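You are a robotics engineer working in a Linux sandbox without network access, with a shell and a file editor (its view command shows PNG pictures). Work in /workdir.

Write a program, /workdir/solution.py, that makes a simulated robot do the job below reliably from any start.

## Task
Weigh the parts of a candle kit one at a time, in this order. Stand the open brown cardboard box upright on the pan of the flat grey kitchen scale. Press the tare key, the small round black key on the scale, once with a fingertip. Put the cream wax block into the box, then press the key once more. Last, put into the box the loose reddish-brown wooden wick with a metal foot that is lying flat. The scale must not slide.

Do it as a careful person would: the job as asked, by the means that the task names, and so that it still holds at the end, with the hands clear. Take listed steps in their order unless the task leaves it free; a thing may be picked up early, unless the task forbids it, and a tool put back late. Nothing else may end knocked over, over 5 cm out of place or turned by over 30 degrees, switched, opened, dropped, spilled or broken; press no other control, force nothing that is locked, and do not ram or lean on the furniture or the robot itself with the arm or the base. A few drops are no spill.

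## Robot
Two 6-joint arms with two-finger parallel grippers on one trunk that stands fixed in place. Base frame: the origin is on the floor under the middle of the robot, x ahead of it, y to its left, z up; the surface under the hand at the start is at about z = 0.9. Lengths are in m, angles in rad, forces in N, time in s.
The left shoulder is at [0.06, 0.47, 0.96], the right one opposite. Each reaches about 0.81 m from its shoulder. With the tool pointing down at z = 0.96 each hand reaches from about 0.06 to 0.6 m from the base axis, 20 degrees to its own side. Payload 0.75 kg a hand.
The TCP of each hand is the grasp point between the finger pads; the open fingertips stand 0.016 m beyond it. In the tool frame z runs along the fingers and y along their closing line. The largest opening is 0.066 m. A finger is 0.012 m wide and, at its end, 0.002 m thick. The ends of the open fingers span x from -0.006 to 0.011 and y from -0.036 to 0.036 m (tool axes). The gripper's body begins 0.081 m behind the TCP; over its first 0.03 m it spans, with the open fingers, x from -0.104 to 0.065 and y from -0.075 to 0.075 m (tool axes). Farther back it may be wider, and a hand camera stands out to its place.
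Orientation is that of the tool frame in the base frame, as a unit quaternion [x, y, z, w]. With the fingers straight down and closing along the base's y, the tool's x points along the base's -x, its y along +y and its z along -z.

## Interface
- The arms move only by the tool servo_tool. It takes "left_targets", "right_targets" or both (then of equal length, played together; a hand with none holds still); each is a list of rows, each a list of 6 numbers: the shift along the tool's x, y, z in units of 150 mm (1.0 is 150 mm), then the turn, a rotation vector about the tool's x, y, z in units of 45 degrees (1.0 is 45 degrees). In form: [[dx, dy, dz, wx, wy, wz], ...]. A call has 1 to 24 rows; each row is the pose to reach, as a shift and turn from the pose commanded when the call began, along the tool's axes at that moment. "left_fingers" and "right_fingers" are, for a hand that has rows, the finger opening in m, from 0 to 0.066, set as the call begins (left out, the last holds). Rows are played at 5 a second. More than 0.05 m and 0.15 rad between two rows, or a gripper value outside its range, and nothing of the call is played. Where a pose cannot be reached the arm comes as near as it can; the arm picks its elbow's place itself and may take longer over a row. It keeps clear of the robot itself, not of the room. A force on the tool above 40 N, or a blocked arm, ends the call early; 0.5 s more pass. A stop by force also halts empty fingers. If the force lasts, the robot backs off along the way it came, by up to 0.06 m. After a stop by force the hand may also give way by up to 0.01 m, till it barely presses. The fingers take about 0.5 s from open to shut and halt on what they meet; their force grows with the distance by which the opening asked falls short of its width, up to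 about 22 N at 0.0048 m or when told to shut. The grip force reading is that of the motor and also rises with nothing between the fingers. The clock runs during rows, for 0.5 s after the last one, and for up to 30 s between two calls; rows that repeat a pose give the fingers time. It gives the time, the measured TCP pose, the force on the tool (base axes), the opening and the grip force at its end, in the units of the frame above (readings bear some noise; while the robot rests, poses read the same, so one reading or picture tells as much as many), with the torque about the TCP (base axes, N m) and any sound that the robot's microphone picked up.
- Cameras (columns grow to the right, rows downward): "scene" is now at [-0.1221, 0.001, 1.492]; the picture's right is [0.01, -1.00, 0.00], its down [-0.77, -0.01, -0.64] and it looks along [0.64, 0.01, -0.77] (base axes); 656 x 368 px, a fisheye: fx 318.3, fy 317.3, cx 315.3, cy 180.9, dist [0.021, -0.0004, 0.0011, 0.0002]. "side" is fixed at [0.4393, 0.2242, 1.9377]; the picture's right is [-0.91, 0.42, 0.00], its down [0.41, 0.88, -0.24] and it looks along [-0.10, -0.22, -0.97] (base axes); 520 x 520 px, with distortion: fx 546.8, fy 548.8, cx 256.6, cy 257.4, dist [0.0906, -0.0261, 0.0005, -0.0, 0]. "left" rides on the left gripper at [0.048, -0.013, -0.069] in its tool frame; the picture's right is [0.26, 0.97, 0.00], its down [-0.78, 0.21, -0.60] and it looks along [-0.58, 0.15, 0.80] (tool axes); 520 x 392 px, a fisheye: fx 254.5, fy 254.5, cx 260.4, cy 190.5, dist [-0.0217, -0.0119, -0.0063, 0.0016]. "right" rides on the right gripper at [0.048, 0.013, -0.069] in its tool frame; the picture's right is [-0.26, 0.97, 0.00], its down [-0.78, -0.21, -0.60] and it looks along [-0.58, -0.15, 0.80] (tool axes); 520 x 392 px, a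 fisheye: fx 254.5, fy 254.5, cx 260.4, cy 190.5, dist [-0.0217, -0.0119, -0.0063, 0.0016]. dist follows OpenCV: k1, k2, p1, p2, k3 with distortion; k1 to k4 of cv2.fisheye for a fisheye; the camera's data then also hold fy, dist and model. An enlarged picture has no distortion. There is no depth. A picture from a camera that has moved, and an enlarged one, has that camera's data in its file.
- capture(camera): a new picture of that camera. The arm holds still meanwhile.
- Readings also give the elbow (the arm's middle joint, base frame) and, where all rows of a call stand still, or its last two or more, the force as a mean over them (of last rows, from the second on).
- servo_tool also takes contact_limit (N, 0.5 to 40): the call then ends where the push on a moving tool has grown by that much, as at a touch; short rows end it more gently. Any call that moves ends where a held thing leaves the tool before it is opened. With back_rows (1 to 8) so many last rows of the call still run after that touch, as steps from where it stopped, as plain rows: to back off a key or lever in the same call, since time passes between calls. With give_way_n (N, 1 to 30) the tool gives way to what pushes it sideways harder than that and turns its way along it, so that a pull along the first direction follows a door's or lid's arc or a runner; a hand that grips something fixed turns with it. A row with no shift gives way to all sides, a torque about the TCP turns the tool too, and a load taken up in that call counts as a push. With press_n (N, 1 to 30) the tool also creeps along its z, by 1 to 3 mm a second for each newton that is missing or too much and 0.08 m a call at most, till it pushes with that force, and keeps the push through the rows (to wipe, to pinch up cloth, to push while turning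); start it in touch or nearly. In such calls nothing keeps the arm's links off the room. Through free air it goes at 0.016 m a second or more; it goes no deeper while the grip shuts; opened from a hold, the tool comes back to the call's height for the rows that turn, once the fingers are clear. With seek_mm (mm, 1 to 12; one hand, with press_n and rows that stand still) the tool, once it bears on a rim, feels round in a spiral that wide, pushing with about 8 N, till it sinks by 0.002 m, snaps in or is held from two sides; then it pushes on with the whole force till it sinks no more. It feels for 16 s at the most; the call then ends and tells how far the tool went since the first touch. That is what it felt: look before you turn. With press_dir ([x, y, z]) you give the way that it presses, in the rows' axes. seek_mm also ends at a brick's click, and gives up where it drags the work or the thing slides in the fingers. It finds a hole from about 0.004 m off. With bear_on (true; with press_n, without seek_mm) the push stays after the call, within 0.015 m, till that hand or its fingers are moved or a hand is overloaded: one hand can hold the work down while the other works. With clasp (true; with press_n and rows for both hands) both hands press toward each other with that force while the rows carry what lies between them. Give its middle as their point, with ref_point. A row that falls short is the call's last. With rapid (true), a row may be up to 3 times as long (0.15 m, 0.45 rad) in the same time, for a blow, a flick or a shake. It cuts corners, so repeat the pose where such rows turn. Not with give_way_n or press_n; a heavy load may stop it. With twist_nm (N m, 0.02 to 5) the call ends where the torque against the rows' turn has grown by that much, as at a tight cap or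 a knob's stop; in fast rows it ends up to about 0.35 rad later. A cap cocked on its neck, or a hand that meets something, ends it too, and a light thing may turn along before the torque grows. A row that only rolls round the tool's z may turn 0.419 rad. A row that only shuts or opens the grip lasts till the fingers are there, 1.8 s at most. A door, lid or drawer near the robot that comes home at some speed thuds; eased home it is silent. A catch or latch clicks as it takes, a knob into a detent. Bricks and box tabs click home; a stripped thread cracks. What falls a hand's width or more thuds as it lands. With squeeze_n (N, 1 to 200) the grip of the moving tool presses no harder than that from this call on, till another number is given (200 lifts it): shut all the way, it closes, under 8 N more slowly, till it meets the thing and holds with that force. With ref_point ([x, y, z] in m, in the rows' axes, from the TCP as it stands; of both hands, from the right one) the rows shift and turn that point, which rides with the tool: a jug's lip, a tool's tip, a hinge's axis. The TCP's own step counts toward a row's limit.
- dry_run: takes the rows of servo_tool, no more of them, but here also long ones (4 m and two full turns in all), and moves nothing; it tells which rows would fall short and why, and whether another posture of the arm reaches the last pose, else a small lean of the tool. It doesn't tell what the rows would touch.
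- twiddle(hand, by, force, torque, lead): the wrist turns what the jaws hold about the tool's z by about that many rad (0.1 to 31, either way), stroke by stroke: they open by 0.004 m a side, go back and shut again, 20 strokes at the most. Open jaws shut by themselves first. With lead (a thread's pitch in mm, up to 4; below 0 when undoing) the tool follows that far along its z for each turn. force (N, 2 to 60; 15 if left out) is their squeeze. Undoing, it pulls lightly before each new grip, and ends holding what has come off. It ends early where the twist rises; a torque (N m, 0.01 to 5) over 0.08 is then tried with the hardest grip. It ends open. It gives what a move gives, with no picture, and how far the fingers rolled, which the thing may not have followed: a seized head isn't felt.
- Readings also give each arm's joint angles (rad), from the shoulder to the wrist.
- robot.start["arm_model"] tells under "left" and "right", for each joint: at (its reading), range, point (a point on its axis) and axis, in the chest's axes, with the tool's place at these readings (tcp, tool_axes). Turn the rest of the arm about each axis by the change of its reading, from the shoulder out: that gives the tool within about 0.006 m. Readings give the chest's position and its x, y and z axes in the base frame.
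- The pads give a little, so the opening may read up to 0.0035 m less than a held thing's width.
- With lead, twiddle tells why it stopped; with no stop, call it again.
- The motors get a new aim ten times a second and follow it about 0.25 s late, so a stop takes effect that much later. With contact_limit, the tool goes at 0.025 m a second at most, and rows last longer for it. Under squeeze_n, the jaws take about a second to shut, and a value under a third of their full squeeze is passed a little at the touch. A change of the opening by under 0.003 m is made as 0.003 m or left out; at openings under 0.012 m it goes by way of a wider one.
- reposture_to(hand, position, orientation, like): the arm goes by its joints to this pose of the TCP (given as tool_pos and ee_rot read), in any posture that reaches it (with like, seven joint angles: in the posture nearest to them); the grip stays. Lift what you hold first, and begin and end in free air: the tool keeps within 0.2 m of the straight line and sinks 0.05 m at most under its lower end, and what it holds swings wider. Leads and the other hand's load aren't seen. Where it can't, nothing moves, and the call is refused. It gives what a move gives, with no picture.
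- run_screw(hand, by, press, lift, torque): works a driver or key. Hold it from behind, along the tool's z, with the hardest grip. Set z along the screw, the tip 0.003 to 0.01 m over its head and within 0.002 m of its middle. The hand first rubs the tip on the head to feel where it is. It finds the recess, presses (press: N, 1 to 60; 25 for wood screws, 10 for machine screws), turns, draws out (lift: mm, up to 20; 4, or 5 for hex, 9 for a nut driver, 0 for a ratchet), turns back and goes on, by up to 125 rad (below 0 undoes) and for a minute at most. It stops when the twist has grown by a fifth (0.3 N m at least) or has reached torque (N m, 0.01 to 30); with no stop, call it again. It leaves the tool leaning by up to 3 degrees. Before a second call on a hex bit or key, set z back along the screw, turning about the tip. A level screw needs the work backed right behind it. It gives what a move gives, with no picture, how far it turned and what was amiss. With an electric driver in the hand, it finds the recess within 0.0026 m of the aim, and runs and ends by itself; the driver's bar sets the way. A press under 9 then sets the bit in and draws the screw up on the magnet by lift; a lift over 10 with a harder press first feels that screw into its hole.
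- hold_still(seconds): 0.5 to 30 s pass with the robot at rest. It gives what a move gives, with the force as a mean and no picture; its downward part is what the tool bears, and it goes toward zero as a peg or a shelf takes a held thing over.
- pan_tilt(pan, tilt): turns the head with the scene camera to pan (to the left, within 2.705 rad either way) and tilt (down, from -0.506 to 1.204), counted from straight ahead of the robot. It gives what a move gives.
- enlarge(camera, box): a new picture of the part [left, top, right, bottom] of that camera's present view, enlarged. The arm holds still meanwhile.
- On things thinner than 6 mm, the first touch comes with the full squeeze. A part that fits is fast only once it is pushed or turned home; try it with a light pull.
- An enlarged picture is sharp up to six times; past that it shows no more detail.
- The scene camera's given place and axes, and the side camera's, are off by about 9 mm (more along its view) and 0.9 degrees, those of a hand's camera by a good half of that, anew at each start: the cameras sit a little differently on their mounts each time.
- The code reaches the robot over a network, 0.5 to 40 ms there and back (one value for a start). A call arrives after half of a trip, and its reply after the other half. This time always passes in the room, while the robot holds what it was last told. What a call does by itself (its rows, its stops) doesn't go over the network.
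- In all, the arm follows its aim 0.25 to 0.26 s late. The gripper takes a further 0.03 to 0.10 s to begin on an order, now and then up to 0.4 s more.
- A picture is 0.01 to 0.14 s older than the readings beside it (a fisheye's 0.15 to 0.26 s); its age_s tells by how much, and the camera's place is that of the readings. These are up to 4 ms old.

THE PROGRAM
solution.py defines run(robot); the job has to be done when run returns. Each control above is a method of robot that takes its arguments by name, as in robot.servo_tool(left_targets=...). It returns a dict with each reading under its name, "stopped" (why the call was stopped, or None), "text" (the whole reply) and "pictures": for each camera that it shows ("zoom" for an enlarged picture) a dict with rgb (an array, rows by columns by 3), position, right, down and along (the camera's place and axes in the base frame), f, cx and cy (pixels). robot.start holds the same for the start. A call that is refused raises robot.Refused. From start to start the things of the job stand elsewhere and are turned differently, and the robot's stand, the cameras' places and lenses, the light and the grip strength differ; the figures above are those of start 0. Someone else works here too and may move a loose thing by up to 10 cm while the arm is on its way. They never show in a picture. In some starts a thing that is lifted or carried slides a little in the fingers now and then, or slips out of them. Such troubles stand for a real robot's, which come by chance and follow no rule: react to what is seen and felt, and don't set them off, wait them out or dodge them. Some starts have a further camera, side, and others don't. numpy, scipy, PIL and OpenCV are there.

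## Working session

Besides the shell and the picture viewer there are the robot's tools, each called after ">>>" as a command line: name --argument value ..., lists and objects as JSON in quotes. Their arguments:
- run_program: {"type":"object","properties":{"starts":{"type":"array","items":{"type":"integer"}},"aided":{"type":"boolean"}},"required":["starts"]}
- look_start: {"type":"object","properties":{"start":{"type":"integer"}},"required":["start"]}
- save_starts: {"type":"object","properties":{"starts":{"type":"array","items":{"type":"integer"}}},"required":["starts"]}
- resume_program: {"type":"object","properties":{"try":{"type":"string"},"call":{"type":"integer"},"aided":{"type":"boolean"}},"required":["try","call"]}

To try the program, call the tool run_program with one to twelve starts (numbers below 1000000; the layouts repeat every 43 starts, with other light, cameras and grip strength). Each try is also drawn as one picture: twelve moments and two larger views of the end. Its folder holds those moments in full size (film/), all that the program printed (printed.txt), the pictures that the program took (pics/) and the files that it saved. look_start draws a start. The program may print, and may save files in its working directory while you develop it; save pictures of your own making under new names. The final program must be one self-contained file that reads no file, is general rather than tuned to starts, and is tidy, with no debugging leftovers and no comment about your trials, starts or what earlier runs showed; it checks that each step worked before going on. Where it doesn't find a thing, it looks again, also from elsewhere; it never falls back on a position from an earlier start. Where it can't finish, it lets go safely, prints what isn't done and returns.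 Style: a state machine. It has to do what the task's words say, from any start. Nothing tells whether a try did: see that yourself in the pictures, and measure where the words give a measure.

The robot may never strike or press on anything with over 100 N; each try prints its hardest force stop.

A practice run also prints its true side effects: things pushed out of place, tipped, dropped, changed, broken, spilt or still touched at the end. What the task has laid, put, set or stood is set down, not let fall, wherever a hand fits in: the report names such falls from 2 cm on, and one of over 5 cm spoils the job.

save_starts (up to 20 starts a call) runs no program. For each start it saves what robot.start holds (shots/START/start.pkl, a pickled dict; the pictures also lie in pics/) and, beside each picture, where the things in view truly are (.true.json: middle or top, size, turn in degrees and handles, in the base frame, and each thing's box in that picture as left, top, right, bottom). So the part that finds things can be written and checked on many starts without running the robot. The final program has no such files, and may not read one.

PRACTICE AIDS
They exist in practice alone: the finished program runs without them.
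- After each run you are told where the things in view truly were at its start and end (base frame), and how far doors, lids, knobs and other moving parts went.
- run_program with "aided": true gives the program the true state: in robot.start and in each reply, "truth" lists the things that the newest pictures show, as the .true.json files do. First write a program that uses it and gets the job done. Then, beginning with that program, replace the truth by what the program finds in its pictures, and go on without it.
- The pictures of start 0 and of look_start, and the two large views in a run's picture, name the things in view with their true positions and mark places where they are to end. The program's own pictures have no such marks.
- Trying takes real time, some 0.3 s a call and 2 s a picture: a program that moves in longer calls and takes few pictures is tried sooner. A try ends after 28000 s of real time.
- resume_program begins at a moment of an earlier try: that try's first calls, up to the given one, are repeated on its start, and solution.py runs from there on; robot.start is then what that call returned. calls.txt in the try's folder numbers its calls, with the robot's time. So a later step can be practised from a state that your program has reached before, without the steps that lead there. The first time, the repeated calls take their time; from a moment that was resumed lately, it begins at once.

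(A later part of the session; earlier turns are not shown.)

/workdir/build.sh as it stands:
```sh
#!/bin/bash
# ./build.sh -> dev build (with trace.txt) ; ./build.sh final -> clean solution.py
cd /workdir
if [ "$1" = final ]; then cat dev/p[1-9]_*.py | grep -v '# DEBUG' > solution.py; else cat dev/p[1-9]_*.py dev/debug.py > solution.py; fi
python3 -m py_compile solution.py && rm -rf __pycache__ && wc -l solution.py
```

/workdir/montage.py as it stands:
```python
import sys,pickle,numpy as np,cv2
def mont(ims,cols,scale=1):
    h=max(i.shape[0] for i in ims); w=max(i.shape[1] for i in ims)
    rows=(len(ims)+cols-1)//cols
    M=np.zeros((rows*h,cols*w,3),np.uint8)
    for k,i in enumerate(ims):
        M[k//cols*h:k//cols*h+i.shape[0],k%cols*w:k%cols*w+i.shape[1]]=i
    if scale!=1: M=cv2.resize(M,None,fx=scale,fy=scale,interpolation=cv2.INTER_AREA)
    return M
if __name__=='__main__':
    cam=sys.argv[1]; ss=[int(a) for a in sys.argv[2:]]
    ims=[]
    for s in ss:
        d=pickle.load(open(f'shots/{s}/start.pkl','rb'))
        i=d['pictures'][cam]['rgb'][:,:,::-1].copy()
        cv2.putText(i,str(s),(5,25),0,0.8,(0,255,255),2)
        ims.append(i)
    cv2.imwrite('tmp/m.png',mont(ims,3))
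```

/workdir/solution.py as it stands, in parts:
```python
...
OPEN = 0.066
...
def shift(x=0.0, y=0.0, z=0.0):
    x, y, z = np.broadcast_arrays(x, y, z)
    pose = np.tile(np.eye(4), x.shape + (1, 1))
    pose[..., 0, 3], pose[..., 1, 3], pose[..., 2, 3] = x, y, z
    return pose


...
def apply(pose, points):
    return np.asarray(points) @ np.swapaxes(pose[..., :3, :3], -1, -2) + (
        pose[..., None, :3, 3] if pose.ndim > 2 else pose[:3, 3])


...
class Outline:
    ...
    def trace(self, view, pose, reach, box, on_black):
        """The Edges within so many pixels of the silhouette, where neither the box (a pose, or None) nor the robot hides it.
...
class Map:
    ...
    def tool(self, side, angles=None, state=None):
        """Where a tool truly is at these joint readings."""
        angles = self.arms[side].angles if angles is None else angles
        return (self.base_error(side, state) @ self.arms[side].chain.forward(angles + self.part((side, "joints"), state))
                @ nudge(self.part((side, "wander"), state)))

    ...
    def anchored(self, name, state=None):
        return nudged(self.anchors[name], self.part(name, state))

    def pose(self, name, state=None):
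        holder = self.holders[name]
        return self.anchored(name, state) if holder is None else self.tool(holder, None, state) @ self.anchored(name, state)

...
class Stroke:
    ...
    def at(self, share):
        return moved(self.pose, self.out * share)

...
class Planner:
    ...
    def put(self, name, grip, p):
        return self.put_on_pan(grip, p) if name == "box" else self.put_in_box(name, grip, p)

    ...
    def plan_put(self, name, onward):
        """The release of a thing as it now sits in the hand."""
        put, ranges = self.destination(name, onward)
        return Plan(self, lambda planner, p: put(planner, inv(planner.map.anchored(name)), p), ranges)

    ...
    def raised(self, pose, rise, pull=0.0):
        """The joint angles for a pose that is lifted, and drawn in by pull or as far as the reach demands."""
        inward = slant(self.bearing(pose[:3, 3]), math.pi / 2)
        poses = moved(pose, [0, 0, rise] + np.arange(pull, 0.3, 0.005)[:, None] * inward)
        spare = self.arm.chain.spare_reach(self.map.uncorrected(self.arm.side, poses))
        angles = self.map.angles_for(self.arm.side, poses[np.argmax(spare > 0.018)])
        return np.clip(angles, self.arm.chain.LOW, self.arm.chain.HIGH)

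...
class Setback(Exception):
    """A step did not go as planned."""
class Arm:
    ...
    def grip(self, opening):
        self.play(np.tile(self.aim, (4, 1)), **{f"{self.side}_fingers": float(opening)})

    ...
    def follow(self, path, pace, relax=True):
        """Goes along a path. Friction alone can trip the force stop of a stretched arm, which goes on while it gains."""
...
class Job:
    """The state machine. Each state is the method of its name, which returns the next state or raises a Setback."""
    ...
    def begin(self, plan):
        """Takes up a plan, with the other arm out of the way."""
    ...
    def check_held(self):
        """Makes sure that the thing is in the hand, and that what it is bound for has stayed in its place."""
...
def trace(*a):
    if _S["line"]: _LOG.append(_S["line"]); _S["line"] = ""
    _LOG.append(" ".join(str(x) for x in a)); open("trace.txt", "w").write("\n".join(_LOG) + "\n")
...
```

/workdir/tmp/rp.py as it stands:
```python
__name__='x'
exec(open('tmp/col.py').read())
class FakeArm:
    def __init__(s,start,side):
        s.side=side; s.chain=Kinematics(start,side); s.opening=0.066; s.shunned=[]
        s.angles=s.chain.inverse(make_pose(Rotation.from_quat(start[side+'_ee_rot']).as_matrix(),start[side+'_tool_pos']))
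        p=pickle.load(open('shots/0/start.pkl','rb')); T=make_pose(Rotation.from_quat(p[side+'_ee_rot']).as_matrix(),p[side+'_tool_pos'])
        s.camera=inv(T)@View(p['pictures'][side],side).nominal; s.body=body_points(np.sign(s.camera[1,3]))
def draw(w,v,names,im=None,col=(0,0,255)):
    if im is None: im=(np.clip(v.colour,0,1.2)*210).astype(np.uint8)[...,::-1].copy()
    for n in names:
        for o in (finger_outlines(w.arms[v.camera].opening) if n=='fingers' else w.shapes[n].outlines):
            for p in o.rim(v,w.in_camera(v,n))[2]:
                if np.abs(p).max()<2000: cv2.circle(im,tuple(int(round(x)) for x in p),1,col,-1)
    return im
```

```bash
cd /workdir; grep -H "!!" runs/0*/trace.txt | grep -v "click\|passed its limit" | cut -c1-260; grep -l "thud" runs/0*/trace.txt runs/0*/printed.txt 2>/dev/null
```

```text
runs/009_start86/trace.txt:  !! 89 None ['stops so far: 1, the hardest at 40 N'] None
runs/009_start86/trace.txt:  !! 92 None ['stops so far: 1, the hardest at 40 N'] None
runs/009_start86/trace.txt:  !! 95 None ['stops so far: 1, the hardest at 40 N'] None
runs/009_start86/trace.txt:  !! 96 None ['stops so far: 1, the hardest at 40 N'] None
runs/009_start86/trace.txt:  !! 99 None ['stops so far: 1, the hardest at 40 N'] None
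runs/009_start86/trace.txt:  !! 101 None ['stops so far: 2, the hardest at 40 N'] None
runs/009_start86/trace.txt:  !! 104 None ['stops so far: 2, the hardest at 40 N'] None
runs/009_start86/trace.txt:  !! 107 None ['stops so far: 2, the hardest at 40 N'] None
runs/009_start86/trace.txt:  !! 108 None ['stops so far: 2, the hardest at 40 N'] None
runs/009_start86/trace.txt:  !! 111 None ['stops so far: 2, the hardest at 40 N'] None
runs/009_start86/trace.txt:  !! 113 None ['stops so far: 3, the hardest at 40 N'] None
runs/009_start86/trace.txt:  !! 116 None ['stops so far: 3, the hardest at 40 N'] None
runs/009_start86/trace.txt:  !! 119 None ['stops so far: 3, the hardest at 40 N'] None
runs/009_start86/trace.txt:  !! 120 None ['stops so far: 3, the hardest at 40 N'] None
runs/009_start86/trace.txt:  !! 123 None ['stops so far: 3, the hardest at 40 N'] None
runs/009_start86/trace.txt:  !! 125 None ['stops so far: 4, the hardest at 40 N'] None
runs/009_start86/trace.txt:  !! 128 None ['stops so far: 4, the hardest at 40 N'] None
runs/009_start86/trace.txt:  !! 131 None ['stops so far: 4, the hardest at 40 N'] None
runs/009_start86/trace.txt:  !! 132 None ['stops so far: 4, the hardest at 40 N'] None
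runs/009_start86/trace.txt:  !! 135 None ['stops so far: 4, the hardest at 40 N'] None
runs/009_start86/trace.txt:  !! 136 None ['stops so far: 4, the hardest at 40 N'] None
runs/009_start86/trace.txt:  !! 138 None ['stops so far: 4, the hardest at 40 N'] None
runs/009_start86/trace.txt:  !! 139 None ['stops so far: 4, the hardest at 40 N'] None
runs/009_start86/trace.txt:  !! 142 None ['stops so far: 4, the hardest at 40 N'] None
runs/009_start86/trace.txt:  !! 143 None ['stops so far: 4, the hardest at 40 N'] None
runs/009_start86/trace.txt:  !! 145 None ['stops so far: 4, the hardest at 40 N'] None
runs/009_start86/trace.txt:  !! 146 None ['stops so far: 4, the hardest at 40 N'] None
runs/009_start86/trace.txt:  !! 148 None ['stops so far: 4, the hardest at 40 N'] None
runs/009_start86/trace.txt:  !! 149 None ['stops so far: 4, the hardest at 40 N'] None
runs/009_start86/trace.txt:  !! 152 None ['stops so far: 4, the hardest at 40 N'] None
runs/009_start86/trace.txt:  !! 153 None ['stops so far: 4, the hardest at 40 N'] None
runs/009_start86/trace.txt:  !! 155 None ['stops so far: 4, the hardest at 40 N'] None
runs/009_start86/trace.txt:  !! 159 None ['stops so far: 4, the hardest at 40 N'] None
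runs/009_start86/trace.txt:  !! 160 None ['stops so far: 4, the hardest at 40 N'] None
runs/009_start86/trace.txt:  !! 161 None ['stops so far: 4, the hardest at 40 N'] None
runs/009_start86/trace.txt:  !! 162 None ['stops so far: 4, the hardest at 40 N'] None
runs/009_start86/trace.txt:  !! 164 None ['stops so far: 4, the hardest at 40 N'] None
runs/009_start86/trace.txt:  !! 166 None ['stops so far: 4, the hardest at 40 N'] None
runs/009_start86/trace.txt:  !! 167 None ['stops so far: 4, the hardest at 40 N'] None
runs/009_start86/trace.txt:  !! 170 None ['stops so far: 4, the hardest at 40 N'] None
runs/009_start86/trace.txt:  !! 171 None ['stops so far: 4, the hardest at 40 N'] None
runs/009_start86/trace.txt:  !! 172 None ['stops so far: 4, the hardest at 40 N'] None
runs/009_start86/trace.txt:  !! 175 None ['stops so far: 4, the hardest at 40 N'] None
runs/009_start86/trace.txt:  !! 178 None ['stops so far: 4, the hardest at 40 N'] None
runs/009_start86/trace.txt:  !! 179 None ['stops so far: 4, the hardest at 40 N'] None
runs/009_start86/trace.txt:  !! 180 None ['stops so far: 4, the hardest at 40 N'] None
runs/009_start86/trace.txt:  !! 181 None ['stops so far: 4, the hardest at 40 N'] None
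runs/009_start86/trace.txt:  !! 182 None ['stops so far: 4, the hardest at 40 N'] None
runs/009_start86/trace.txt:  !! 185 None ['stops so far: 4, the hardest at 40 N'] None
runs/009_start86/trace.txt:  !! 186 None ['stops so far: 4, the hardest at 40 N'] None
runs/009_start86/trace.txt:  !! 189 None ['stops so far: 4, the hardest at 40 N'] None
runs/009_start86/trace.txt:  !! 190 None ['stops so far: 4, the hardest at 40 N'] None
runs/009_start86/trace.txt:  !! 193 None ['stops so far: 4, the hardest at 40 N'] None
runs/009_start86/trace.txt:  !! 194 None ['stops so far: 4, the hardest at 40 N'] None
runs/009_start86/trace.txt:  !! 196 None ['stops so far: 4, the hardest at 40 N'] None
runs/009_start86/trace.txt:  !! 197 None ['stops so far: 4, the hardest at 40 N'] None
runs/009_start86/trace.txt:  !! 201 None ['stops so far: 4, the hardest at 40 N'] None
runs/009_start86/trace.txt:  !! 202 None ['stops so far: 4, the hardest at 40 N'] None
runs/009_start89/trace.txt:  !! 84 None ['stops so far: 1, the hardest at 40 N'] None
runs/009_start89/trace.txt:  !! 87 None ['stops so far: 1, the hardest at 40 N'] None
runs/009_start89/trace.txt:  !! 88 None ['stops so far: 1, the hardest at 40 N'] None
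runs/009_start89/trace.txt:  !! 89 None ['stops so far: 1, the hardest at 40 N'] None
runs/009_start89/trace.txt:  !! 92 None ['stops so far: 1, the hardest at 40 N'] None
runs/009_start89/trace.txt:  !! 93 None ['stops so far: 1, the hardest at 40 N'] None
runs/009_start89/trace.txt:  !! 96 None ['stops so far: 1, the hardest at 40 N'] None
runs/009_start89/trace.txt:  !! 97 None ['stops so far: 1, the hardest at 40 N'] None
runs/009_start89/trace.txt:  !! 99 None ['stops so far: 1, the hardest at 40 N'] None
runs/009_start89/trace.txt:  !! 100 None ['stops so far: 1, the hardest at 40 N'] None
runs/009_start89/trace.txt:  !! 104 None ['stops so far: 1, the hardest at 40 N'] None
runs/009_start89/trace.txt:  !! 105 None ['stops so far: 1, the hardest at 40 N'] None
runs/009_start89/trace.txt:  !! 110 None ['stops so far: 1, the hardest at 40 N'] None
runs/009_start89/trace.txt:  !! 111 None ['stops so far: 1, the hardest at 40 N'] None
runs/009_start89/trace.txt:  !! 114 None ['stops so far: 1, the hardest at 40 N'] None
runs/009_start89/trace.txt:  !! 117 None ['stops so far: 1, the hardest at 40 N'] None
runs/009_start89/trace.txt:  !! 118 None ['stops so far: 1, the hardest at 40 N'] None
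runs/009_start89/trace.txt:  !! 119 None ['stops so far: 1, the hardest at 40 N'] None
runs/009_start89/trace.txt:  !! 120 None ['stops so far: 1, the hardest at 40 N'] None
runs/009_start89/trace.txt:  !! 121 None ['stops so far: 1, the hardest at 40 N'] None
runs/009_start89/trace.txt:  !! 124 None ['stops so far: 1, the hardest at 40 N'] None
runs/009_start89/trace.txt:  !! 127 None ['stops so far: 1, the hardest at 40 N'] None
runs/009_start89/trace.txt:  !! 128 None ['stops so far: 1, the hardest at 40 N'] None
runs/009_start89/trace.txt:  !! 131 None ['stops so far: 1, the hardest at 40 N'] None
runs/009_start89/trace.txt:  !! 132 None ['stops so far: 1, the hardest at 40 N'] None
runs/009_start89/trace.txt:  !! 134 None ['stops so far: 1, the hardest at 40 N'] None
runs/009_start89/trace.txt:  !! 135 None ['stops so far: 1, the hardest at 40 N'] None
runs/009_start89/trace.txt:  !! 138 None ['stops so far: 1, the hardest at 40 N'] None
runs/009_start89/trace.txt:  !! 141 None ['stops so far: 1, the hardest at 40 N'] None
runs/009_start89/trace.txt:  !! 142 None ['stops so far: 1, the hardest at 40 N'] None
runs/009_start89/trace.txt:  !! 144 None ['stops so far: 1, the hardest at 40 N'] None
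runs/009_start89/trace.txt:  !! 148 None ['stops so far: 1, the hardest at 40 N'] None
runs/009_start89/trace.txt:  !! 149 None ['stops so far: 1, the hardest at 40 N'] None
runs/009_start89/trace.txt:  !! 150 None ['stops so far: 1, the hardest at 40 N'] None
runs/009_start89/trace.txt:  !! 151 None ['stops so far: 1, the hardest at 40 N'] None
runs/009_start89/trace.txt:  !! 152 None ['stops so far: 1, the hardest at 40 N'] None
runs/009_start89/trace.txt:  !! 153 None ['stops so far: 1, the hardest at 40 N'] None
runs/009_start89/trace.txt:  !! 154 None ['stops so far: 1, the hardest at 40 N'] None
runs/009_start89/trace.txt:  !! 155 None ['stops so far: 1, the hardest at 40 N'] None
runs/009_start89/trace.txt:  !! 156 None ['stops so far: 1, the hardest at 40 N'] None
runs/009_start89/trace.txt:  !! 157 None ['stops so far: 1, the hardest at 40 N'] None
runs/009_start89/trace.txt:  !! 159 None ['stops so far: 1, the hardest at 40 N'] None
runs/009_start89/trace.txt:  !! 160 None ['stops so far: 1, the hardest at 40 N'] None
runs/009_start89/trace.txt:  !! 163 None ['stops so far: 1, the hardest at 40 N'] None
runs/009_start89/trace.txt:  !! 164 None ['stops so far: 1, the hardest at 40 N'] None
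runs/009_start89/trace.txt:  !! 166 None ['stops so far: 1, the hardest at 40 N'] None
runs/009_start89/trace.txt:  !! 169 None ['stops so far: 1, the hardest at 40 N'] None
runs/009_start89/trace.txt:  !! 170 None ['stops so far: 1, the hardest at 40 N'] None
runs/009_start89/trace.txt:  !! 172 None ['stops so far: 1, the hardest at 40 N'] None
runs/009_start89/trace.txt:  !! 176 None ['stops so far: 1, the hardest at 40 N'] None
runs/009_start89/trace.txt:  !! 178 None ['stops so far: 1, the hardest at 40 N'] None
runs/009_start89/trace.txt:  !! 181 None ['stops so far: 1, the hardest at 40 N'] None
runs/009_start89/trace.txt:  !! 184 None ['stops so far: 1, the hardest at 40 N'] None
runs/009_start89/trace.txt:  !! 185 None ['stops so far: 1, the hardest at 40 N'] None
runs/009_start89/trace.txt:  !! 187 None ['stops so far: 1, the hardest at 40 N'] None
runs/009_start89/trace.txt:  !! 188 None ['stops so far: 1, the hardest at 40 N'] None
runs/009_start89/trace.txt:  !! 191 None ['stops so far: 1, the hardest at 40 N'] None
runs/009_start89/trace.txt:  !! 195 None ['stops so far: 1, the hardest at 40 N'] None
runs/009_start89/trace.txt:  !! 196 None ['stops so far: 1, the hardest at 40 N'] None
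runs/009_start89/trace.txt:  !! 197 None ['stops so far: 1, the hardest at 40 N'] None
runs/009_start89/trace.txt:  !! 198 None ['stops so far: 1, the hardest at 40 N'] None
runs/009_start89/trace.txt:  !! 199 None ['stops so far: 1, the hardest at 40 N'] None
runs/009_start89/trace.txt:  !! 202 None ['stops so far: 1, the hardest at 40 N'] None
runs/009_start89/trace.txt:  !! 205 None ['stops so far: 1, the hardest at 40 N'] None
runs/009_start89/trace.txt:  !! 206 None ['stops so far: 1, the hardest at 40 N'] None
runs/009_start89/trace.txt:  !! 209 None ['stops so far: 1, the hardest at 40 N'] None
runs/009_start89/trace.txt:  !! 211 None ['stops so far: 2, the hardest at 40 N'] None
runs/009_start89/trace.txt:  !! 212 None ['stops so far: 2, the hardest at 40 N'] None
runs/009_start89/trace.txt:  !! 214 None ['stops so far: 2, the hardest at 40 N'] None
runs/009_start89/trace.txt:  !! 215 None ['stops so far: 2, the hardest at 40 N'] None
runs/009_start89/trace.txt:  !! 220 None ['stops so far: 2, the hardest at 40 N'] None
runs/009_start89/trace.txt:  !! 221 None ['stops so far: 2, the hardest at 40 N'] None
runs/017_start123/trace.txt:  !! 82 stopped in row 12 (right hand): the held thing left the tool; the commanded pose is now the measured one []
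runs/017_start128/trace.txt:  !! 77 stopped in row 6 (right hand): the held thing left the tool; the commanded pose is now the measured one []
runs/020_start99/trace.txt:  !! 110  ['the right wrist leant on something, up to 8 N']
runs/020_start99/trace.txt:  !! 111  ['the right wrist leant on something, up to 8 N']
runs/020_start99/trace.txt:  !! 112  ['the right wrist leant on something, up to 5 N']
runs/020_start99/trace.txt:  !! 113  ['the right wrist leant on something, up to 5 N']
runs/020_start99/trace.txt:  !! 114  ['the right wrist leant on something, up to 5 N']
```

```bash
cd /workdir; cat > dev/x_slip.py <<'EOF'


# dev only: lets each thing go once on its way, to practise the recovery
_carry, _slipped = Job.carry, set()
def _slip(self):
    name = self.name
    if name in _slipped:
        return _carry(self)
    _slipped.add(name)
    self.check_held()
    self.begin(self.planner().plan_put(name, self.pickup.onward))
    planner = self.planner()
    load = apply(self.map.anchored(name), self.map.shapes[name].points)
    route = np.vstack([self.arm.angles, planner.route(planner.raised(self.plan.put.at(1) @ shift(z=-0.012), 0.0), load)])
    dense = np.concatenate([np.linspace(a, b, 20) for a, b in zip(route, route[1:])])
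    way = np.cumsum(np.r_[0, norm(np.diff(self.map.tool(self.arm.side, dense)[:, :3, 3], axis=0), axis=1)])
    share = np.random.default_rng(int(abs(self.arm.angles[0]) * 1e6)).uniform(0.1, 0.75)
    k = np.argmax(way > share * way[-1])
    self.arm.follow(dense[list(range(5, k, 5)) + [k]], self.FAST)
    trace("  SLIP", name, round(share, 2), self.map.pose(name)[:3, 3] * 1000)
    self.arm.grip(min(OPEN, self.arm.opening + 0.012))
    self.arm.follow([dense[min(k + 1, len(dense) - 1)]], self.FAST)
    self.arm.grip(0.0)
    raise Setback("emulated slip")
Job.carry = _slip
EOF
./build.sh; cat dev/x_slip.py >> solution.py
```

```text
1762 solution.py
```

>>> run_program --starts '[125,130,129,131,132,133]' --aided true

```text
start 125: the program ran to its end; ended at 885 s after 430 calls; force stops 0; side effects: wax block was dropped, not set down; picture: runs/026_start125/film.png
truly, at the start (base frame, m): open gift box middle [0.403, 0.277, 0.945], turned -80.0 degrees; kitchen scale pan top [0.464, 0.057, 0.918], turned 84.0 degrees; kitchen scale tare button middle [0.573, 0.101, 0.919], slid to -0.0 (shut 0.0, open 0.002); wax block middle [0.465, -0.177, 0.914], turned 90.0 degrees; spare wooden wick middle [0.444, -0.1, 0.904], turned -90.0 degrees; kitchen scale middle [0.482, 0.055, 0.909], turned 84.0 degrees; thank-you card middle [0.555, -0.375, 0.9], turned -96.0 degrees; small flat lid mould middle [0.623, -0.53, 0.905], turned -90.0 degrees; ink pad middle [0.549, -0.245, 0.907], turned -90.0 degrees; mould drawer middle [0.453, -0.36, 0.775], slid to 0.0 (shut 0.0, open 0.36); wax tap middle [0.67, 0.408, 1.118], turned to 0.0 degrees (shut 0.0, open 90.0); wick drawer middle [0.453, 0.22, 0.775], slid to 0.0 (shut 0.0, open 0.36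); flat pot lid middle [0.618, -0.645, 0.903], turned -90.0 degrees; small candle middle [0.688, -0.453, 0.933], turned 10.0 degrees
truly, at the end (base frame, m): open gift box middle [0.463, 0.056, 0.963], turned -96.0 degrees; kitchen scale pan top [0.464, 0.057, 0.918], turned 84.0 degrees; kitchen scale tare button middle [0.573, 0.101, 0.919], slid to -0.0 (shut 0.0, open 0.002); wax block middle [0.422, -0.03, 0.938], turned -96.0 degrees; spare wooden wick middle [0.444, -0.1, 0.904], turned -90.0 degrees; kitchen scale middle [0.482, 0.055, 0.909], turned 84.0 degrees; wax tap middle [0.67, 0.408, 1.118], turned to 0.0 degrees (shut 0.0, open 90.0); thank-you card middle [0.555, -0.375, 0.9], turned -96.0 degrees
truly, parts that move: kitchen scale tare button slides from 0 (shut) to 2 (open) mm: -0 at the start, -0 to 2 on the way, -0 at the end; mould drawer slides from 0 (shut) to 360 (open) mm: 0 at the start, 0 to 0 on the way, 0 at the end; wax tap turns from 0 (shut) to 90 (open) degrees: 0 at the start, 0 to 0 on the way, 0 at the end; wick drawer slides from 0 (shut) to 360 (open) mm: 0 at the start, 0 to 0 on the way, 0 at the end; melter heat dial turns from 0 (shut) to 180 (open) degrees: 0 at the start, 0 to 0 on the way, 0 at the end; melter switch turns from 0 (shut) to 50 (open) degrees: -0 at the start, -0 to -0 on the way, -0 at the end; ink pad lid turns from 0 (shut) to 180 (open) degrees: 180 at the start, 180 to 180 on the way, 180 at the end; fragrance pump slides from 0 (shut) to 13 (open) mm: -0 at the start, -0 to -0 on the way, -0 at the end
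Setback in CARRY: emulated slip
Setback in CARRY: the box is not in the hand
Done: stand the box on the pan
Done: tare the box
Setback in CARRY: emulated slip
Setback in CARRY: the wax is not in the hand
Setback in APPROACH: the wax is not where it was
Setback in APPROACH: the wax is not where it was
Setback in APPROACH: the wax is not where it was
Setback in APPROACH: the wax is not where it was
Setback in APPROACH: the wax is not where it was
Setback in APPROACH: the wax is not where it was
Setback in APPROACH: the wax is not where it was
Not done: put the wax into the box
Not done: tare the wax
Not done: put the wick into the box

start 130: the program ran to its end; ended at 525 s after 245 calls; force stops 0; side effects: none; picture: runs/026_start130/film.png
truly, at the start (base frame, m): open gift box middle [0.45, 0.257, 0.945], turned 140.0 degrees; kitchen scale pan top [0.406, 0.003, 0.918], turned -75.0 degrees; kitchen scale tare button middle [0.32, -0.077, 0.919], slid to -0.0 (shut 0.0, open 0.002); wax block middle [0.593, -0.187, 0.914], turned 12.0 degrees; spare wooden wick middle [0.444, -0.2, 0.904], turned -90.0 degrees; kitchen scale middle [0.389, -0.002, 0.909], turned -75.0 degrees; thank-you card middle [0.555, -0.475, 0.9], turned -96.0 degrees; ink pad middle [0.549, -0.345, 0.907], turned -90.0 degrees; wax tap middle [0.67, 0.308, 1.118], turned to 0.0 degrees (shut 0.0, open 90.0); mould drawer middle [0.453, -0.46, 0.775], slid to 0.0 (shut 0.0, open 0.36); ink pad lid middle [0.622, -0.345, 0.903], turned to 180.0 degrees (shut 0.0, open 180.0); wick drawer middle [0.453, 0.12, 0.775], slid to 0.0 (shut 0.0, open 0.36); small flat lid mould middle [0.623, -0.63, 0.905], turned -90.0 degrees
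truly, at the end (base frame, m): open gift box middle [0.409, 0.005, 0.963], turned -165.0 degrees; kitchen scale pan top [0.406, 0.003, 0.918], turned -75.0 degrees; kitchen scale tare button middle [0.32, -0.077, 0.919], slid to -0.0 (shut 0.0, open 0.002); wax block middle [0.413, 0.006, 0.936], turned 15.0 degrees; spare wooden wick middle [0.409, 0.002, 0.95], turned 148.0 degrees; kitchen scale middle [0.389, -0.002, 0.909], turned -75.0 degrees; thank-you card middle [0.555, -0.475, 0.9], turned -96.0 degrees
truly, parts that move: kitchen scale tare button slides from 0 (shut) to 2 (open) mm: -0 at the start, -0 to 2 on the way, -0 at the end; wax tap turns from 0 (shut) to 90 (open) degrees: 0 at the start, 0 to 0 on the way, 0 at the end; mould drawer slides from 0 (shut) to 360 (open) mm: 0 at the start, 0 to 0 on the way, 0 at the end; ink pad lid turns from 0 (shut) to 180 (open) degrees: 180 at the start, 180 to 180 on the way, 180 at the end; wick drawer slides from 0 (shut) to 360 (open) mm: 0 at the start, 0 to 0 on the way, 0 at the end; melter switch turns from 0 (shut) to 50 (open) degrees: -0 at the start, -0 to -0 on the way, -0 at the end; melter heat dial turns from 0 (shut) to 180 (open) degrees: 0 at the start, 0 to 0 on the way, 0 at the end; small spray bottle trigger turns from 0 (shut) to 20 (open) degrees: -0 at the start, -0 to -0 on the way, -0 at the end
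Setback in CARRY: emulated slip
Setback in CARRY: the box is not in the hand
Done: stand the box on the pan
Done: tare the box
Setback in CARRY: emulated slip
Setback in CARRY: the wax is not in the hand
Done: put the wax into the box
Done: tare the wax
Setback in CARRY: emulated slip
Setback in CARRY: the wick is not in the hand
Done: put the wick into the box

start 129: the program ran to its end; ended at 546 s after 241 calls; force stops 0; side effects: none; picture: runs/026_start129/film.png
truly, at the start (base frame, m): open gift box middle [0.44, 0.272, 0.945], turned -117.0 degrees; kitchen scale pan top [0.538, -0.023, 0.918], turned -82.0 degrees; kitchen scale tare button middle [0.443, -0.093, 0.919], slid to -0.0 (shut 0.0, open 0.002); wax block middle [0.612, -0.212, 0.914], turned -26.0 degrees; spare wooden wick middle [0.444, -0.2, 0.904], turned -90.0 degrees; kitchen scale middle [0.52, -0.026, 0.909], turned -82.0 degrees; wick drawer middle [0.453, 0.12, 0.775], slid to 0.0 (shut 0.0, open 0.36)
truly, at the end (base frame, m): open gift box middle [0.54, -0.022, 0.963], turned -171.0 degrees; kitchen scale pan top [0.538, -0.023, 0.918], turned -82.0 degrees; kitchen scale tare button middle [0.443, -0.093, 0.919], slid to -0.0 (shut 0.0, open 0.002); wax block middle [0.549, -0.013, 0.936], turned 10.0 degrees; spare wooden wick middle [0.531, -0.025, 0.95], turned -28.0 degrees; kitchen scale middle [0.52, -0.026, 0.909], turned -82.0 degrees; thank-you card middle [0.555, -0.475, 0.9], turned -96.0 degrees; ink pad middle [0.549, -0.345, 0.907], turned -90.0 degrees
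truly, parts that move: kitchen scale tare button slides from 0 (shut) to 2 (open) mm: -0 at the start, -0 to 2 on the way, -0 at the end; wick drawer slides from 0 (shut) to 360 (open) mm: 0 at the start, 0 to 0 on the way, 0 at the end; wax tap turns from 0 (shut) to 90 (open) degrees: 0 at the start, 0 to 0 on the way, 0 at the end; melter heat dial turns from 0 (shut) to 180 (open) degrees: 0 at the start, 0 to 0 on the way, 0 at the end; melter switch turns from 0 (shut) to 50 (open) degrees: -0 at the start, -0 to -0 on the way, -0 at the end; fragrance pump slides from 0 (shut) to 13 (open) mm: -0 at the start, -0 to -0 on the way, -0 at the end; ink pad lid turns from 0 (shut) to 180 (open) degrees: 180 at the start, 180 to 180 on the way, 180 at the end; mould drawer slides from 0 (shut) to 360 (open) mm: 0 at the start, 0 to 0 on the way, 0 at the end
Setback in CARRY: emulated slip
Setback in CARRY: the box is not in the hand
Done: stand the box on the pan
Done: tare the box
Setback in CARRY: emulated slip
Setback in CARRY: the wax is not in the hand
Done: put the wax into the box
Done: tare the wax
Setback in CARRY: emulated slip
Setback in CARRY: the wick is not in the hand
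Done: put the wick into the box

start 131: the program ran to its end; ended at 539 s after 245 calls; force stops 0; side effects: none; picture: runs/026_start131/film.png
truly, at the start (base frame, m): open gift box middle [0.384, 0.183, 0.945], turned -158.0 degrees; kitchen scale pan top [0.451, -0.02, 0.918], turned 96.0 degrees; kitchen scale tare button middle [0.548, 0.046, 0.919], slid to -0.0 (shut 0.0, open 0.002); wax block middle [0.568, -0.209, 0.914], turned -114.0 degrees; spare wooden wick middle [0.444, -0.2, 0.904], turned -90.0 degrees; kitchen scale middle [0.469, -0.018, 0.909], turned 96.0 degrees; wick drawer middle [0.453, 0.12, 0.775], slid to 0.0 (shut 0.0, open 0.36)
truly, at the end (base frame, m): open gift box middle [0.453, -0.018, 0.963], turned -174.0 degrees; kitchen scale pan top [0.451, -0.02, 0.918], turned 96.0 degrees; kitchen scale tare button middle [0.548, 0.046, 0.919], slid to -0.0 (shut 0.0, open 0.002); wax block middle [0.459, -0.017, 0.947], turned -170.0 degrees; spare wooden wick middle [0.449, 0.017, 0.951], turned 55.0 degrees; kitchen scale middle [0.469, -0.018, 0.909], turned 96.0 degrees; thank-you card middle [0.555, -0.475, 0.9], turned -96.0 degrees; ink pad middle [0.549, -0.345, 0.907], turned -90.0 degrees
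truly, parts that move: kitchen scale tare button slides from 0 (shut) to 2 (open) mm: -0 at the start, -0 to 2 on the way, -0 at the end; wick drawer slides from 0 (shut) to 360 (open) mm: 0 at the start, 0 to 0 on the way, 0 at the end; wax tap turns from 0 (shut) to 90 (open) degrees: 0 at the start, 0 to 0 on the way, 0 at the end; melter heat dial turns from 0 (shut) to 180 (open) degrees: 0 at the start, 0 to 0 on the way, 0 at the end; melter switch turns from 0 (shut) to 50 (open) degrees: -0 at the start, -0 to -0 on the way, -0 at the end; ink pad lid turns from 0 (shut) to 180 (open) degrees: 180 at the start, 180 to 180 on the way, 180 at the end; mould drawer slides from 0 (shut) to 360 (open) mm: 0 at the start, 0 to 0 on the way, 0 at the end; fragrance pump slides from 0 (shut) to 13 (open) mm: -0 at the start, -0 to -0 on the way, -0 at the end
Setback in CARRY: emulated slip
Setback in CARRY: the box is not in the hand
Done: stand the box on the pan
Done: tare the box
Setback in CARRY: emulated slip
Setback in CARRY: the wax is not in the hand
Done: put the wax into the box
Done: tare the wax
Setback in CARRY: emulated slip
Setback in CARRY: the wick is not in the hand
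Done: put the wick into the box

start 132: the program ran to its end; ended at 790 s after 271 calls; force stops 0; side effects: wax block is still touched; picture: runs/026_start132/film.png
truly, at the start (base frame, m): open gift box middle [0.331, 0.146, 0.945], turned 72.0 degrees; kitchen scale pan top [0.636, -0.045, 0.918], turned -100.0 degrees; kitchen scale tare button middle [0.524, -0.082, 0.919], slid to -0.0 (shut 0.0, open 0.002); wax block middle [0.61, -0.229, 0.914], turned 97.0 degrees; spare wooden wick middle [0.444, -0.25, 0.904], turned -90.0 degrees; kitchen scale middle [0.618, -0.042, 0.909], turned -100.0 degrees; wax tap middle [0.67, 0.257, 1.118], turned to 0.0 degrees (shut 0.0, open 90.0); wick drawer middle [0.453, 0.07, 0.775], slid to 0.0 (shut 0.0, open 0.36)
truly, at the end (base frame, m): open gift box middle [0.656, -0.03, 0.963], turned 88.0 degrees; kitchen scale pan top [0.636, -0.045, 0.918], turned -100.0 degrees; kitchen scale tare button middle [0.524, -0.082, 0.919], slid to -0.0 (shut 0.0, open 0.002); wax block middle [0.213, -0.51, 1.18], turned 4.0 degrees; spare wooden wick middle [0.444, -0.25, 0.904], turned -90.0 degrees; kitchen scale middle [0.618, -0.042, 0.909], turned -100.0 degrees; thank-you card middle [0.555, -0.525, 0.9], turned -96.0 degrees; ink pad middle [0.549, -0.395, 0.907], turned -90.0 degrees
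truly, parts that move: kitchen scale tare button slides from 0 (shut) to 2 (open) mm: -0 at the start, -0 to 2 on the way, -0 at the end; wax tap turns from 0 (shut) to 90 (open) degrees: 0 at the start, 0 to 0 on the way, 0 at the end; wick drawer slides from 0 (shut) to 360 (open) mm: 0 at the start, 0 to 0 on the way, 0 at the end; melter heat dial turns from 0 (shut) to 180 (open) degrees: 0 at the start, 0 to 0 on the way, 0 at the end; melter switch turns from 0 (shut) to 50 (open) degrees: -0 at the start, -0 to -0 on the way, -0 at the end; fragrance pump slides from 0 (shut) to 13 (open) mm: -0 at the start, -0 to -0 on the way, -0 at the end; ink pad lid turns from 0 (shut) to 180 (open) degrees: 180 at the start, 180 to 180 on the way, 180 at the end; small spray bottle trigger turns from 0 (shut) to 20 (open) degrees: -0 at the start, -0 to -0 on the way, -0 at the end
Setback in CARRY: emulated slip
Setback in CARRY: the box is not in the hand
Done: stand the box on the pan
Done: tare the box
Setback in CARRY: emulated slip
Setback in CARRY: the wax is not in the hand
Setback in CHECK_PLACE: the wax is not seen in the box
Done: put the wax into the box
Setback in AIM_AT_KEY: the right hand's camera does not make out the scale
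Setback in AIM_AT_KEY: the right hand's camera does not make out the scale
Setback in AIM_AT_KEY: the right hand's camera does not make out the box
Setback in AIM_AT_KEY: the right hand's camera does not make out the box
Setback in AIM_AT_KEY: the right hand's camera does not make out the box
Setback in APPROACH: the right hand's camera does not make out the box
Setback in APPROACH: the right hand's camera does not make out the box
Setback in APPROACH: the right hand's camera does not make out the box
Setback in GRASP: something is in the way of the right hand
Setback in APPROACH: the right hand's camera does not make out the box
Not done: stand the box on the pan
Not done: tare the wax
Not done: put the wick into the box

start 133: the program ran to its end; ended at 496 s after 155 calls; force stops 0; side effects: wax block was dropped, not set down; picture: runs/026_start133/film.png
truly, at the start (base frame, m): open gift box middle [0.383, 0.226, 0.945], turned 123.0 degrees; kitchen scale pan top [0.494, 0.026, 0.918], turned -96.0 degrees; kitchen scale tare button middle [0.385, -0.018, 0.919], slid to -0.0 (shut 0.0, open 0.002); wax block middle [0.61, -0.181, 0.914], turned -123.0 degrees; spare wooden wick middle [0.444, -0.15, 0.904], turned -90.0 degrees; kitchen scale middle [0.476, 0.028, 0.909], turned -96.0 degrees; thank-you card middle [0.555, -0.425, 0.9], turned -96.0 degrees; ink pad middle [0.549, -0.295, 0.907], turned -90.0 degrees; mould drawer middle [0.453, -0.41, 0.775], slid to 0.0 (shut 0.0, open 0.36); small flat lid mould middle [0.623, -0.58, 0.905], turned -90.0 degrees; ink pad lid middle [0.622, -0.295, 0.903], turned to 180.0 degrees (shut 0.0, open 180.0); small candle middle [0.688, -0.503, 0.933], turned 10.0 degrees
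truly, at the end (base frame, m): open gift box middle [0.493, 0.026, 0.963], turned 84.0 degrees; kitchen scale pan top [0.494, 0.026, 0.918], turned -96.0 degrees; kitchen scale tare button middle [0.385, -0.018, 0.919], slid to -0.0 (shut 0.0, open 0.002); wax block middle [0.435, -0.085, 0.924], turned -99.0 degrees; spare wooden wick middle [0.444, -0.15, 0.904], turned -90.0 degrees; kitchen scale middle [0.476, 0.028, 0.909], turned -96.0 degrees; thank-you card middle [0.555, -0.425, 0.9], turned -96.0 degrees
truly, parts that move: kitchen scale tare button slides from 0 (shut) to 2 (open) mm: -0 at the start, -0 to 2 on the way, -0 at the end; mould drawer slides from 0 (shut) to 360 (open) mm: 0 at the start, 0 to 0 on the way, 0 at the end; ink pad lid turns from 0 (shut) to 180 (open) degrees: 180 at the start, 180 to 180 on the way, 180 at the end; wax tap turns from 0 (shut) to 90 (open) degrees: 0 at the start, 0 to 0 on the way, 0 at the end; melter heat dial turns from 0 (shut) to 180 (open) degrees: 0 at the start, 0 to 0 on the way, 0 at the end; melter switch turns from 0 (shut) to 50 (open) degrees: -0 at the start, -0 to -0 on the way, -0 at the end; wick drawer slides from 0 (shut) to 360 (open) mm: 0 at the start, 0 to 0 on the way, 0 at the end; fragrance pump slides from 0 (shut) to 13 (open) mm: -0 at the start, -0 to -0 on the way, -0 at the end
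Setback in CARRY: emulated slip
Setback in CARRY: the box is not in the hand
Done: stand the box on the pan
Done: tare the box
Setback in CARRY: emulated slip
Setback in CARRY: the wax is not in the hand
Setback in APPROACH: the right hand's camera does not make out the wax
Setback in APPROACH: the right hand's camera does not make out the wax
Setback in APPROACH: the right hand's camera does not make out the wax
Setback in APPROACH: the right hand's camera does not make out the wax
Setback in APPROACH: the right hand's camera does not make out the wax
Setback in APPROACH: the right hand's camera does not make out the wax
Setback in APPROACH: the right hand's camera does not make out the wax
Not done: put the wax into the box
Not done: tare the wax
Not done: put the wick into the box
```

```bash
cd /workdir; grep -h "SLIP" runs/026_*/trace.txt | tr '\n' ';'; for r in 125 133; do echo; echo "--- $r"; n=$(grep -n "SLIP wax" runs/026_start$r/trace.txt | cut -d: -f1); sed -n "$((n-3)),$((n+45))p" runs/026_start$r/trace.txt | cut -c1-170; done
```

```text
  SLIP box 0.49 [457.7 168.2 977. ];  SLIP wax 0.65 [ 453.9  -50.2 1049.7];  SLIP box 0.72 [519.4 111.4 985.3];  SLIP wax 0.19 [ 603.2 -212.3 1018.6];  SLIP wick 0.26 [ 465.  -167.2 1001.9];  SLIP box 0.42 [454.7 126.8 962.7];  SLIP wax 0.22 [ 570.9 -185.3 1031.3];  SLIP wick 0.46 [ 425.9 -149.  1048. ];  SLIP box 0.75 [448.8  30.6 976.1];  SLIP wax 0.58 [ 428.7 -117.6 1066.7];  SLIP wick 0.34 [ 446.3 -181.7 1029. ];  SLIP box 0.28 [418.1 100.9 971.7];  SLIP wax 0.7 [ 607.9 -117.8 1071.4];  SLIP box 0.41 [432.  153.8 966.8];  SLIP wax 0.69 [ 442.5  -73.1 1076.1];
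--- 125
  goal True
  box on pan [7.7 5.6] 0.8917497870833229
  plan right cost 3.8 put tilt 38 fall 16 -0.009 0.007 0. -0.095 0.438 0.068 -0.355
  SLIP wax 0.65 [ 453.9  -50.2 1049.7]
SETBACK emulated slip 
== RECOVER wax
== CARRY wax
  MOVED 116 open gift box [-1.  2.  0.] tilt 0
  MOVED 116 wax block [-40. 148. -23.] tilt 63
    #117 right: box 1.00 | wick 1.00 | shift 3
  held False 0.0
SETBACK the wax is not in the hand 
== RECOVER wax
== NEXT_STEP wax
== SEARCH wax
    #120 scene: wax 0.61 e[18,-7,-13] |
    #121 scene: wax 0.00[[(37,118,133)],5,0.41] |
    #122 scene: wax 0.00[[(41,87,136)],8,0.09] |
find wax scene 0.6 False 3
    #123 scene: wax 0.65 e[7,-7,-2] |
    #124 scene: wax 0.63 e[2,-9,-4] |
    #125 scene: wax 0.00[[(42,88,132)],3,0.08] |
find wax scene 0.6 False 3
  plan left cost 0.2 look tilt 28 -0.051 0.06 1.091 0.27
    #127 left: box 1.00 | scale 1.00 | wick 1.00 | shift 2
  in_box wax left 0
find wax left 0.45 False 0
find wax left 0.45 False 0
    #129 scene: wax 0.61 e[18,-7,-13] |
    #130 scene: wax 0.00[[(48,122,132)],2,0.26] |
    #131 scene: wax 0.00[[(47,88,137)],14,0.14] |
find wax scene 0.6 False 3
    #132 scene: wax 0.66 e[8,-7,-2] |
    #133 scene: wax 0.57 e[-3,-9,1] |
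    #134 scene: wax 0.00[[(51,90,138)],3,0.09] |
find wax scene 0.6 False 3
    #136 scene: wax 0.60 e[18,-7,-13] |
    #137 scene: wax 0.00[[(50,121,132)],1,0.33] |
    #138 scene: wax 0.00[[(48,86,136)],21,0.2] |
find wax scene 0.6 False 3
    #139 scene: wax 0.66 e[8,-7,-2] |
    #140 scene: wax 0.58 e[-2,-9,0] |
    #141 scene: wax 0.00[[(41,88,127)],4,0.11] |
find wax scene 0.6 False 3
find wax scene 0.6 False 0
find wax scene 0.6 False 0
find wax scene 0.6 False 0
find wax scene 0.6 False 0
  plan right cost 0.0 look tilt 25 0.108 0.013 -3.134 0.277

--- 133
  goal True
  box on pan [10.2  6.6] 0.9579072583724979
  plan right cost 5.0 put tilt 38 fall 17 0.004 0.012 0.002 -1.677 0.261 0.008 -0.394
  SLIP wax 0.69 [ 442.5  -73.1 1076.1]
  !! 111  ['heard: thud']
SETBACK emulated slip 
== RECOVER wax
== CARRY wax
  MOVED 114 open gift box [ 0. -1.  0.] tilt 0
  MOVED 114 wax block [-168.  110.  -44.] tilt 17
    #115 right: box 1.00 | scale 1.00 | shift 2
  held False 0.0
SETBACK the wax is not in the hand 
== RECOVER wax
== NEXT_STEP wax
== SEARCH wax
    #118 scene: wax 0.81 e[1,4,1] |
    #119 scene: wax 0.68 e[11,0,-10] |
    #120 scene: wax 0.00[[(40,126,137)],7,0.22] |
find wax scene 0.71 True 3
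== NEXT_STEP wax
  box on pan [10.2  6.6] 0.909367556622416
== APPROACH wax
  plan right cost 2.6 take tilt 34 put tilt 38 fall 9 1.099 0.007 0.014 -0.595 -0.005 0.012 0.692 0.007 0.012 0.005 1.4 -0.064 -0.104 0.377
    #124 scene: wax 0.80 e[1,4,1] |
    #125 right: fingers 0.99 |
    #125 right: scale 1.00 | wick 1.00 | shift 2
SETBACK the right hand's camera does not make out the wax 
== RECOVER wax
== NEXT_STEP wax
  box on pan [10.2  6.6] 0.9109896315669941
== APPROACH wax
  plan right cost 3.5 take tilt 7 put tilt 37 fall 15 0.053 0.004 0.017 -0.12 0.019 -0.021 -0.687 0. 0.018 0. 0.033 -0.443 0.319 -0.282
    #129 scene: wax 0.81 e[1,4,1] |
    #130 right: fingers 0.97 |
    #130 right: box 1.00 | scale 1.00 | wick 1.00 | shift 2
SETBACK the right hand's camera does not make out the wax 
== RECOVER wax
== NEXT_STEP wax
  box on pan [10.2  6.4] 0.8381822117492672
== APPROACH wax
  plan right cost 4.1 take tilt 10 put tilt 34 fall 13 1.006 0.007 0.018 -0.186 -0.025 0.017 0.691 0.005 0.009 0. 1.649 -0.35 -0.231 0.342
    #134 scene: wax 0.81 e[1,4,1] |
    #135 right: fingers 0.93 |
    #135 right: scale 1.00 | wick 1.00 | shift 2
SETBACK the right hand's camera does not make out the wax 
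== RECOVER wax
== NEXT_STEP wax
  box on pan [10.2  6.4] 0.8403041063588454
```

```bash
cd /workdir; cat tmp/rec.py; cat m.py
```

```text
exec(open('tmp/rp.py').read())
class Rec:
    def __init__(s,run):
        s.obs,s.pics=pickle.load(open(run+'/rec.pkl','rb')); s.start=pickle.load(open(run+'/moves.pkl','rb'))[0]; s.cache={}
        s.arms={h:FakeArm(s.start,h) for h in('left','right')}
    def view(s,o):
        if o['view'] not in s.cache:
            p=dict(s.pics[o['view']]); p['rgb']=cv2.imdecode(p['rgb'],1); s.cache={o['view']:View(p,o['camera'])}
        return s.cache[o['view']]
    def world(s,o):
        w=Map.__new__(Map); w.__dict__={k:v.copy() for k,v in o['map'].items()}; w.shapes={n:SHAPES[n][i] for n,i in w.shapes.items()}; w.arms=s.arms
        for h,a in s.arms.items(): a.angles,a.opening,a.camera=o['arms'][h]
        return w
    def at(s,n,name=None,camera=None): return [o for o in s.obs if o['n']==n and name in(None,o['name']) and camera in(None,o['camera'])]
    def show(s,o):
        w,v=s.world(o),s.view(o); im=draw(w,v,[o['name']],None,(255,0,0)); FIT[:]=[]; r=w.observe(v,o['name']); print(o['n'],o['camera'],o['name'],round(o['share'],2),'now',round(r,2),FIT)
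        if r: draw(w,v,[o['name']],im)
        cv2.putText(im,f"{o['n']} {o['name']} {r:.2f}",(5,20),0,0.6,(0,200,255),2); return im
def save(ims,cols=3,size=420):
    ims=[cv2.resize(i,None,fx=size/max(i.shape[:2]),fy=size/max(i.shape[:2]),interpolation=cv2.INTER_AREA) for i in ims]; cv2.imwrite('tmp/m.png',mont(ims,cols,1))
def edges(R,o,up=1):
    w,v=R.world(o),R.view(o); log=[]; old=Outline.trace
    def t(self,view,pose,reach,box,ob):
        e=old(self,view,pose,reach,box,ob); log.append((self,pose,e)); return e
    Outline.trace=t; FIT[:]=[]; r=w.observe(v,o['name']); Outline.trace=old
    im=(np.clip(v.colour,0,1.2)*210).astype(np.uint8)[...,::-1].copy(); im=cv2.resize(im,None,fx=up,fy=up); done=set()
    for ol,pose,e in log[::-1]:
        if id(ol) in done: break
        done.add(id(ol))
        for p in ol.rim(v,pose)[2]:
            if np.abs(p).max()<2000: cv2.circle(im,tuple(int(round((x+.5)*up)) for x in p),1,(0,0,255),-1)
        if len(e.rays):
            for p,m in zip(v.pixels(e.rays),e.misfit(pose[None])[0]): cv2.circle(im,tuple(int(round((x+.5)*up)) for x in p),2,(0,255,0) if abs(m)<1.5 else (255,0,0),-1)
    cv2.putText(im,f"{o['n']} {o['name']} {r:.2f} {FIT[:2]}",(5,20),0,0.6,(0,200,255),2); return im
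import sys,cv2
from montage import mont
cols=int(sys.argv[1]); sc=float(sys.argv[2])
ims=[]
for f in sys.argv[3:]:
    i=cv2.imread(f); cv2.putText(i,f.split('/')[-1][:-4],(5,20),0,0.6,(0,200,255),2); ims.append(i)
cv2.imwrite('tmp/m.png',mont(ims,cols,sc))
```

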